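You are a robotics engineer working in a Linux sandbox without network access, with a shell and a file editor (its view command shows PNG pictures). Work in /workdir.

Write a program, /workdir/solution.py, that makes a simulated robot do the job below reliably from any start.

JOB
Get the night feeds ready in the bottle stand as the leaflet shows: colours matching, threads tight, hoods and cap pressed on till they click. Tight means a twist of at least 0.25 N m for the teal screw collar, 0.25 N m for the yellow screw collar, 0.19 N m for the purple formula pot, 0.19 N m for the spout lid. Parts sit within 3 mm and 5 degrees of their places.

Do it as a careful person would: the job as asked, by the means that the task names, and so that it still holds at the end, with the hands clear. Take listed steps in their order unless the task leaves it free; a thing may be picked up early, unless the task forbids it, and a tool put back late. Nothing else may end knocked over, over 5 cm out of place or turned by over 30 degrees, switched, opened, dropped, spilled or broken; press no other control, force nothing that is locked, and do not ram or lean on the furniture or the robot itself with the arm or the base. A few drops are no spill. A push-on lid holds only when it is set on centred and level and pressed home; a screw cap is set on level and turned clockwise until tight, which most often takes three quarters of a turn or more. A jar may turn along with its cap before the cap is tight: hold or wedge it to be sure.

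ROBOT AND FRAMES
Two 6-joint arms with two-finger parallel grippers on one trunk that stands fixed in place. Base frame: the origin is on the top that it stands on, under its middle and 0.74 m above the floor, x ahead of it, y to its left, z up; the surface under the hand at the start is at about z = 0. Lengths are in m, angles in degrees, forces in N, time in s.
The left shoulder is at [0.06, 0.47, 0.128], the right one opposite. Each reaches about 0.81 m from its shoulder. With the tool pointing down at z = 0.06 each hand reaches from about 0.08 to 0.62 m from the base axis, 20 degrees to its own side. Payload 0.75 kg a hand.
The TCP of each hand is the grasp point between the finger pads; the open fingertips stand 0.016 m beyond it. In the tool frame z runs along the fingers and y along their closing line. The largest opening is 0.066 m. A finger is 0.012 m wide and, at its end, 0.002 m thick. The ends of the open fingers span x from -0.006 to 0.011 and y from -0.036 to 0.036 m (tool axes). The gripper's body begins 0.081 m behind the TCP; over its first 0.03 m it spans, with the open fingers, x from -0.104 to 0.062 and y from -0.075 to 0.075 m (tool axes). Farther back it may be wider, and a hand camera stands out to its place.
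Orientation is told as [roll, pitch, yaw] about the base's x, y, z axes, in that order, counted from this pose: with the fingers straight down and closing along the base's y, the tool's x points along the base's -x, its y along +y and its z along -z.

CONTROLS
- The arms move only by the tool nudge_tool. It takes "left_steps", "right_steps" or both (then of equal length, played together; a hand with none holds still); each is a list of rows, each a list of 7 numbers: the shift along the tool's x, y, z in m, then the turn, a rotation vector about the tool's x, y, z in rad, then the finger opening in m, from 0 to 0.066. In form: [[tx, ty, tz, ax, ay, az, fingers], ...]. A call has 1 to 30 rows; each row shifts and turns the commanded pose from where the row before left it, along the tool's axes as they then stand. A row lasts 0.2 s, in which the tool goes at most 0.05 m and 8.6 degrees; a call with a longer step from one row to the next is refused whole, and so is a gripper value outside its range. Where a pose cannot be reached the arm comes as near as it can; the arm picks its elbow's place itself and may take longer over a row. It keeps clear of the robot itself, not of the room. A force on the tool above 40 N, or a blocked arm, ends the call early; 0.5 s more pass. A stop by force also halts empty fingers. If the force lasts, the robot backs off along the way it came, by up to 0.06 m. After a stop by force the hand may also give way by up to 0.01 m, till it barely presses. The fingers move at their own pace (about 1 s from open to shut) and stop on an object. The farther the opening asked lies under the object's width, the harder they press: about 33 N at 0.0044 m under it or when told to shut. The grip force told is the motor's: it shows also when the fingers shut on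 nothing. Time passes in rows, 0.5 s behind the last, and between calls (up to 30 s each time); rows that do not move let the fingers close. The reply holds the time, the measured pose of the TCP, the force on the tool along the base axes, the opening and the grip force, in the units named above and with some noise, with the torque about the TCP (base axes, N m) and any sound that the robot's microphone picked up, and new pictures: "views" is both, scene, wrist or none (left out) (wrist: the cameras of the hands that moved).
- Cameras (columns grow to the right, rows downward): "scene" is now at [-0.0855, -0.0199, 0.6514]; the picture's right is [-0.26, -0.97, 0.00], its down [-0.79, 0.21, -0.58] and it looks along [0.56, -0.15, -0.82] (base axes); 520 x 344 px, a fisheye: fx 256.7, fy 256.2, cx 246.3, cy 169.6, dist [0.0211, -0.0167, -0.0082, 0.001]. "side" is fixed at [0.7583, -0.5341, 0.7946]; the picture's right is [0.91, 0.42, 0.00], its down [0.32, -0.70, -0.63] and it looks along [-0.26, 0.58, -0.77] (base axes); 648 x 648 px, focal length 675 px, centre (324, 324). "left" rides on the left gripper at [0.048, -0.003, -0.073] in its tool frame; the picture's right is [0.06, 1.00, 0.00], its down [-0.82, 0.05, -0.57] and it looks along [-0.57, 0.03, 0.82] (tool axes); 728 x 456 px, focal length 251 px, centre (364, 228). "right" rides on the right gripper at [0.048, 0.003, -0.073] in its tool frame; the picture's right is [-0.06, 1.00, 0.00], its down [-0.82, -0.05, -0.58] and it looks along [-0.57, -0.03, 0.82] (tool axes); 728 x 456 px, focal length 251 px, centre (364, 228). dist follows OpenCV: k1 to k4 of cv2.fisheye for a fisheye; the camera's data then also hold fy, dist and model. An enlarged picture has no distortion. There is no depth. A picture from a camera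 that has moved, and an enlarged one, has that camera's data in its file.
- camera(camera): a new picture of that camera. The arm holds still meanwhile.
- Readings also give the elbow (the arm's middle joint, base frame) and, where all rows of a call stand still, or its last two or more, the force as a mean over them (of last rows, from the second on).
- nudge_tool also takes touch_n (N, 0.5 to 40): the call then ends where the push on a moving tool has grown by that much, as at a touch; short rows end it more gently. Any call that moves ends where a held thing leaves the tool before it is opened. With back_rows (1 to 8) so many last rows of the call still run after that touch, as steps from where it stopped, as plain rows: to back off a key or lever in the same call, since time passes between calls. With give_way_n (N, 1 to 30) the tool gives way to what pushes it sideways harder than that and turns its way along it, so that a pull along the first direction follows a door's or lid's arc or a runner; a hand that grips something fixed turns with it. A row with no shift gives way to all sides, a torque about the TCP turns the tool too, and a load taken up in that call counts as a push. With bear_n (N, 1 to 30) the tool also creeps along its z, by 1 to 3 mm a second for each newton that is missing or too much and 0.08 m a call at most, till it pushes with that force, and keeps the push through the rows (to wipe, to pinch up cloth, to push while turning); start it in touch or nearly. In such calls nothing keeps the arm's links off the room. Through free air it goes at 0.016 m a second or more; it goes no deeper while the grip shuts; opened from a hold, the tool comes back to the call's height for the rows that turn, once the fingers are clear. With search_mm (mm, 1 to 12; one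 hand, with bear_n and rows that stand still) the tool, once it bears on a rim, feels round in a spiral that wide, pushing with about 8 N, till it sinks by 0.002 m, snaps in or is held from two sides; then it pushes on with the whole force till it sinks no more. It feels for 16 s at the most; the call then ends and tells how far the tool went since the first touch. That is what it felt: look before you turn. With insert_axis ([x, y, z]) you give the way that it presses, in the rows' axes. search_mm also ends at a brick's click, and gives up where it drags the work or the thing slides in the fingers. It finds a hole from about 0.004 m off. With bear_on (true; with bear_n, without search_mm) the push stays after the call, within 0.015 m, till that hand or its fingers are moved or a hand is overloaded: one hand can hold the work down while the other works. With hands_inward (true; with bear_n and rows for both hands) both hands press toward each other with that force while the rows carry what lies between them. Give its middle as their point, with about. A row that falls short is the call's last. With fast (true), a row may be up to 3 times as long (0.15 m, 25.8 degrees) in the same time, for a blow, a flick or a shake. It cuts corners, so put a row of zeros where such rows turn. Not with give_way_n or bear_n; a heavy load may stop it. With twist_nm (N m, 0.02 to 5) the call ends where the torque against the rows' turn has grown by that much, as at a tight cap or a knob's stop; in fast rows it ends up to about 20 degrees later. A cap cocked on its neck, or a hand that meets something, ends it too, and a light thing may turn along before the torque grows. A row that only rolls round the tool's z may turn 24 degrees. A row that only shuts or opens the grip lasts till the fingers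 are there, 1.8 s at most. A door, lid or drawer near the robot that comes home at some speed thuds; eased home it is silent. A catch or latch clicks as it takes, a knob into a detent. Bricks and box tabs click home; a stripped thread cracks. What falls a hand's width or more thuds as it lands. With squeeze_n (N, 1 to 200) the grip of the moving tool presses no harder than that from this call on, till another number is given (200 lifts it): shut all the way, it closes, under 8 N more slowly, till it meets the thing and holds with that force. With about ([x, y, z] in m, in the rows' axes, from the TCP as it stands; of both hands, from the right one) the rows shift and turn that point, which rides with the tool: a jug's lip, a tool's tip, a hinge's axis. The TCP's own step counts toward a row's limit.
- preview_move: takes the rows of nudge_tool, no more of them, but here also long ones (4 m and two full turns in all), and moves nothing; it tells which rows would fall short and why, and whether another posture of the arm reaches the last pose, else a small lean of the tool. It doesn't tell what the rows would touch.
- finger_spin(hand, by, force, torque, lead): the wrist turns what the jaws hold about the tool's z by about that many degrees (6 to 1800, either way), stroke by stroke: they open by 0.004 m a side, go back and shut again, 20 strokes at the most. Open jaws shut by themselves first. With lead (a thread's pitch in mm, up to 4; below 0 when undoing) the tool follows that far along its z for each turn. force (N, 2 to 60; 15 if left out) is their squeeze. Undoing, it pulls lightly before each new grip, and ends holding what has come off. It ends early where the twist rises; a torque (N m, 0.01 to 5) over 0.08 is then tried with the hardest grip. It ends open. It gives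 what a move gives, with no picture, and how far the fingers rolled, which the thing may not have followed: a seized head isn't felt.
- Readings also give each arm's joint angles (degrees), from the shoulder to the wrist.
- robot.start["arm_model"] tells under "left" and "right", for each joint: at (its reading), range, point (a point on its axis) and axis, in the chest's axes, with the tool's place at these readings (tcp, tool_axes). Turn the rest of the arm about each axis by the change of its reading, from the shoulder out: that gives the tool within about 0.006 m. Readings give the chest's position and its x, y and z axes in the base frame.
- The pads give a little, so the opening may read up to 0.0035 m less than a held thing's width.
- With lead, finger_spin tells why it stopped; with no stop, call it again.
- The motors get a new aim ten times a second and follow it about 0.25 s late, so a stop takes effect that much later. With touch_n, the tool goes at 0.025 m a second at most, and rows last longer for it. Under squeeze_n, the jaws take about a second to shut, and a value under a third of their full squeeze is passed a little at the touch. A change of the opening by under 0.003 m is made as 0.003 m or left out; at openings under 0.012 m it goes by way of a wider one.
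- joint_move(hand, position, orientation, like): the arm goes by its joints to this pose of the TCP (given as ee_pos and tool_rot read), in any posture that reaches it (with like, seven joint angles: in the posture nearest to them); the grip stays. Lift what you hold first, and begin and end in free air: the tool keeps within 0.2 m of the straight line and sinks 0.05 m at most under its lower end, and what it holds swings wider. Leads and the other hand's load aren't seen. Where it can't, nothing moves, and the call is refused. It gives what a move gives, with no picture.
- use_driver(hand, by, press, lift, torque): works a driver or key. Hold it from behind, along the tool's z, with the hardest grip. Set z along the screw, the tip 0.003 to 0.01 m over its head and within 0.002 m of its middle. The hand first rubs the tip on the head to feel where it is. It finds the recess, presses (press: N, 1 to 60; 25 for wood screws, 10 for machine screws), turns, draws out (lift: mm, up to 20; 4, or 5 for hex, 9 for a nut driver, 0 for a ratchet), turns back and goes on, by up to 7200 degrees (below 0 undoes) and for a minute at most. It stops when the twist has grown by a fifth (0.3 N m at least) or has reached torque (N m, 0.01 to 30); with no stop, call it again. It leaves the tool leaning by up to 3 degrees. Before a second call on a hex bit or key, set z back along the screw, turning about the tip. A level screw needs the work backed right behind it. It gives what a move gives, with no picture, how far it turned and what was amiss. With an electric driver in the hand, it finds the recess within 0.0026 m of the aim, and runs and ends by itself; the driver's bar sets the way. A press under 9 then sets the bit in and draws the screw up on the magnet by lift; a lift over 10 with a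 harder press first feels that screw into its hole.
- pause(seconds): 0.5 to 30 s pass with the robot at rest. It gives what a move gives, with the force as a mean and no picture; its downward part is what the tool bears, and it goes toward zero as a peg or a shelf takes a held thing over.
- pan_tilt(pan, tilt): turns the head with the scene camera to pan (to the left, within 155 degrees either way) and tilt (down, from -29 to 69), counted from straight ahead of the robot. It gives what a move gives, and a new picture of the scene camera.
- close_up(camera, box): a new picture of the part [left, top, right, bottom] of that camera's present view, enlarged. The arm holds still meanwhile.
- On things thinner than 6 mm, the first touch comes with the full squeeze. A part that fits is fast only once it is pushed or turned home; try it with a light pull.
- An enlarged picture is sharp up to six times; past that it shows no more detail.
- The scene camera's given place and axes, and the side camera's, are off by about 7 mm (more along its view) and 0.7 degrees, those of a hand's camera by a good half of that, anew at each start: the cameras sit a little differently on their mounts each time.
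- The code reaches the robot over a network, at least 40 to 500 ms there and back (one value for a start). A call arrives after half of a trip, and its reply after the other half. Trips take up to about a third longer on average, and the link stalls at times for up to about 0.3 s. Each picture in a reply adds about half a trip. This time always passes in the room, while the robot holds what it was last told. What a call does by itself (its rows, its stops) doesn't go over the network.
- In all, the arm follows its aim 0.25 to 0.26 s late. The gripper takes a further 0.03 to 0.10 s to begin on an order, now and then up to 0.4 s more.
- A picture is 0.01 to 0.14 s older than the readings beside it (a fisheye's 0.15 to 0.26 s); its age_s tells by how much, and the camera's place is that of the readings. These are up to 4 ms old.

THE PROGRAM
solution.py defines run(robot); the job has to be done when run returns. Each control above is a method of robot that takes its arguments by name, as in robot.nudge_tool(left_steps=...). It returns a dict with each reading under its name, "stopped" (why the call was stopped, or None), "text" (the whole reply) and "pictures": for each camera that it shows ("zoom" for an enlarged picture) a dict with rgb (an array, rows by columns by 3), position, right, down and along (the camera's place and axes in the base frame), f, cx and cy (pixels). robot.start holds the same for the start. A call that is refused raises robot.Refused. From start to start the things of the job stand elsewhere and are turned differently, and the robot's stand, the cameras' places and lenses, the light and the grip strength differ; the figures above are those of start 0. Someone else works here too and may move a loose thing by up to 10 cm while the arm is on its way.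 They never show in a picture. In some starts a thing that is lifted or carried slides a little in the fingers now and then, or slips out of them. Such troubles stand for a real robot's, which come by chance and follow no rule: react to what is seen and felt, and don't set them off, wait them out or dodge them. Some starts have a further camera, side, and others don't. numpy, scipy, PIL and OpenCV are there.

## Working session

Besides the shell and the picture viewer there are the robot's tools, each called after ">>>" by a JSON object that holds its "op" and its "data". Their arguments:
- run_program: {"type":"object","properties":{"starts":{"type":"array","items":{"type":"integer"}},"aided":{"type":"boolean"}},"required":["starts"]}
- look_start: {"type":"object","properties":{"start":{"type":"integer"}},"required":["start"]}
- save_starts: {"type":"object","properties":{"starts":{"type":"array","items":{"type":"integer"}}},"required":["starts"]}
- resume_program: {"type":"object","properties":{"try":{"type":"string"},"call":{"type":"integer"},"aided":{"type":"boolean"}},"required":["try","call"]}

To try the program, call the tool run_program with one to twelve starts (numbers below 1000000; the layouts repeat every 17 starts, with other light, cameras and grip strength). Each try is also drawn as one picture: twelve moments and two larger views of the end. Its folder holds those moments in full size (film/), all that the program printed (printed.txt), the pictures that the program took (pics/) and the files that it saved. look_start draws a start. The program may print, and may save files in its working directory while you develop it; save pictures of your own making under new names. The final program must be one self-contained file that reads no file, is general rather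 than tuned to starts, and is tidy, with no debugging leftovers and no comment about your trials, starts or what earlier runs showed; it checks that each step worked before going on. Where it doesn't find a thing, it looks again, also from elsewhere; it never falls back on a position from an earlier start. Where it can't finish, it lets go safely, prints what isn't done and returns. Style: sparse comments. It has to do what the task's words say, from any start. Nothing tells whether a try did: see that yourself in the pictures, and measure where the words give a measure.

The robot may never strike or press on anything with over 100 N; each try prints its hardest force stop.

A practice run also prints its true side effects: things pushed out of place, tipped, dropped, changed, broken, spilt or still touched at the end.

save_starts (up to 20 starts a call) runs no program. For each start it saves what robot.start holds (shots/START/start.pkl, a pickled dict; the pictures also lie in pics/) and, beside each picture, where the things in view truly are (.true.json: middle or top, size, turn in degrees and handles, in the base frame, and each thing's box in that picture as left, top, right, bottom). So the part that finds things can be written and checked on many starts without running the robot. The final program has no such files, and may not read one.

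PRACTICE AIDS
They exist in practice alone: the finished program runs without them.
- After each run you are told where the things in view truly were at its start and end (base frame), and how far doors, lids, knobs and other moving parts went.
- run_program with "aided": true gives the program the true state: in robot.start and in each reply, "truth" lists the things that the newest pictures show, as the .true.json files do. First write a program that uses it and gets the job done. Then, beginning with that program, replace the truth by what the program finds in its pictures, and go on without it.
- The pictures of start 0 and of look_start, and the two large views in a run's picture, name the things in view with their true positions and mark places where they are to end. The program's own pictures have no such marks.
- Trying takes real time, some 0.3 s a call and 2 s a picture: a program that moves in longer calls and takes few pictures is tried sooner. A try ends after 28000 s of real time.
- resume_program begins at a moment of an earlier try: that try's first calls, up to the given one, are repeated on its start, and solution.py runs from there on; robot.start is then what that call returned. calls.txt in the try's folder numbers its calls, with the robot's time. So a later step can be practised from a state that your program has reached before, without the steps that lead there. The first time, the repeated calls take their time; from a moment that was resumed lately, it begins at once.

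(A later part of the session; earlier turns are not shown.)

View /workdir/dev/ends_045.png

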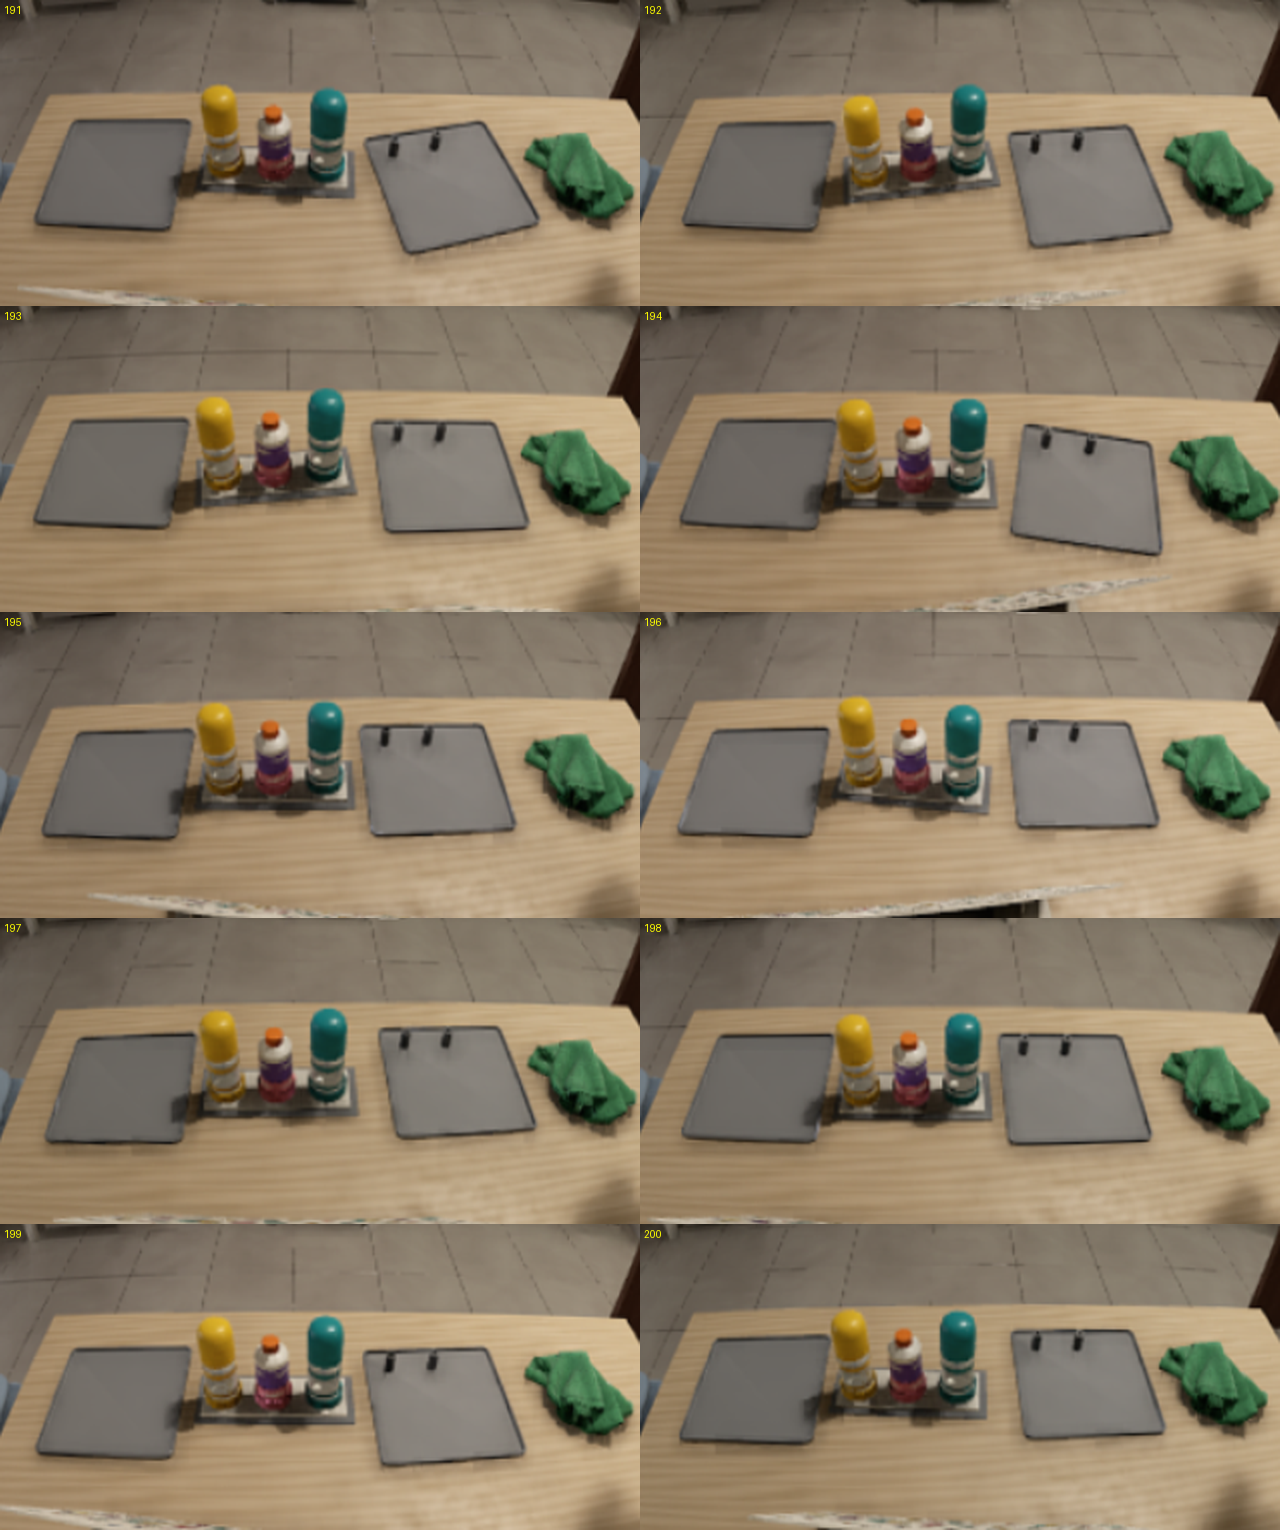

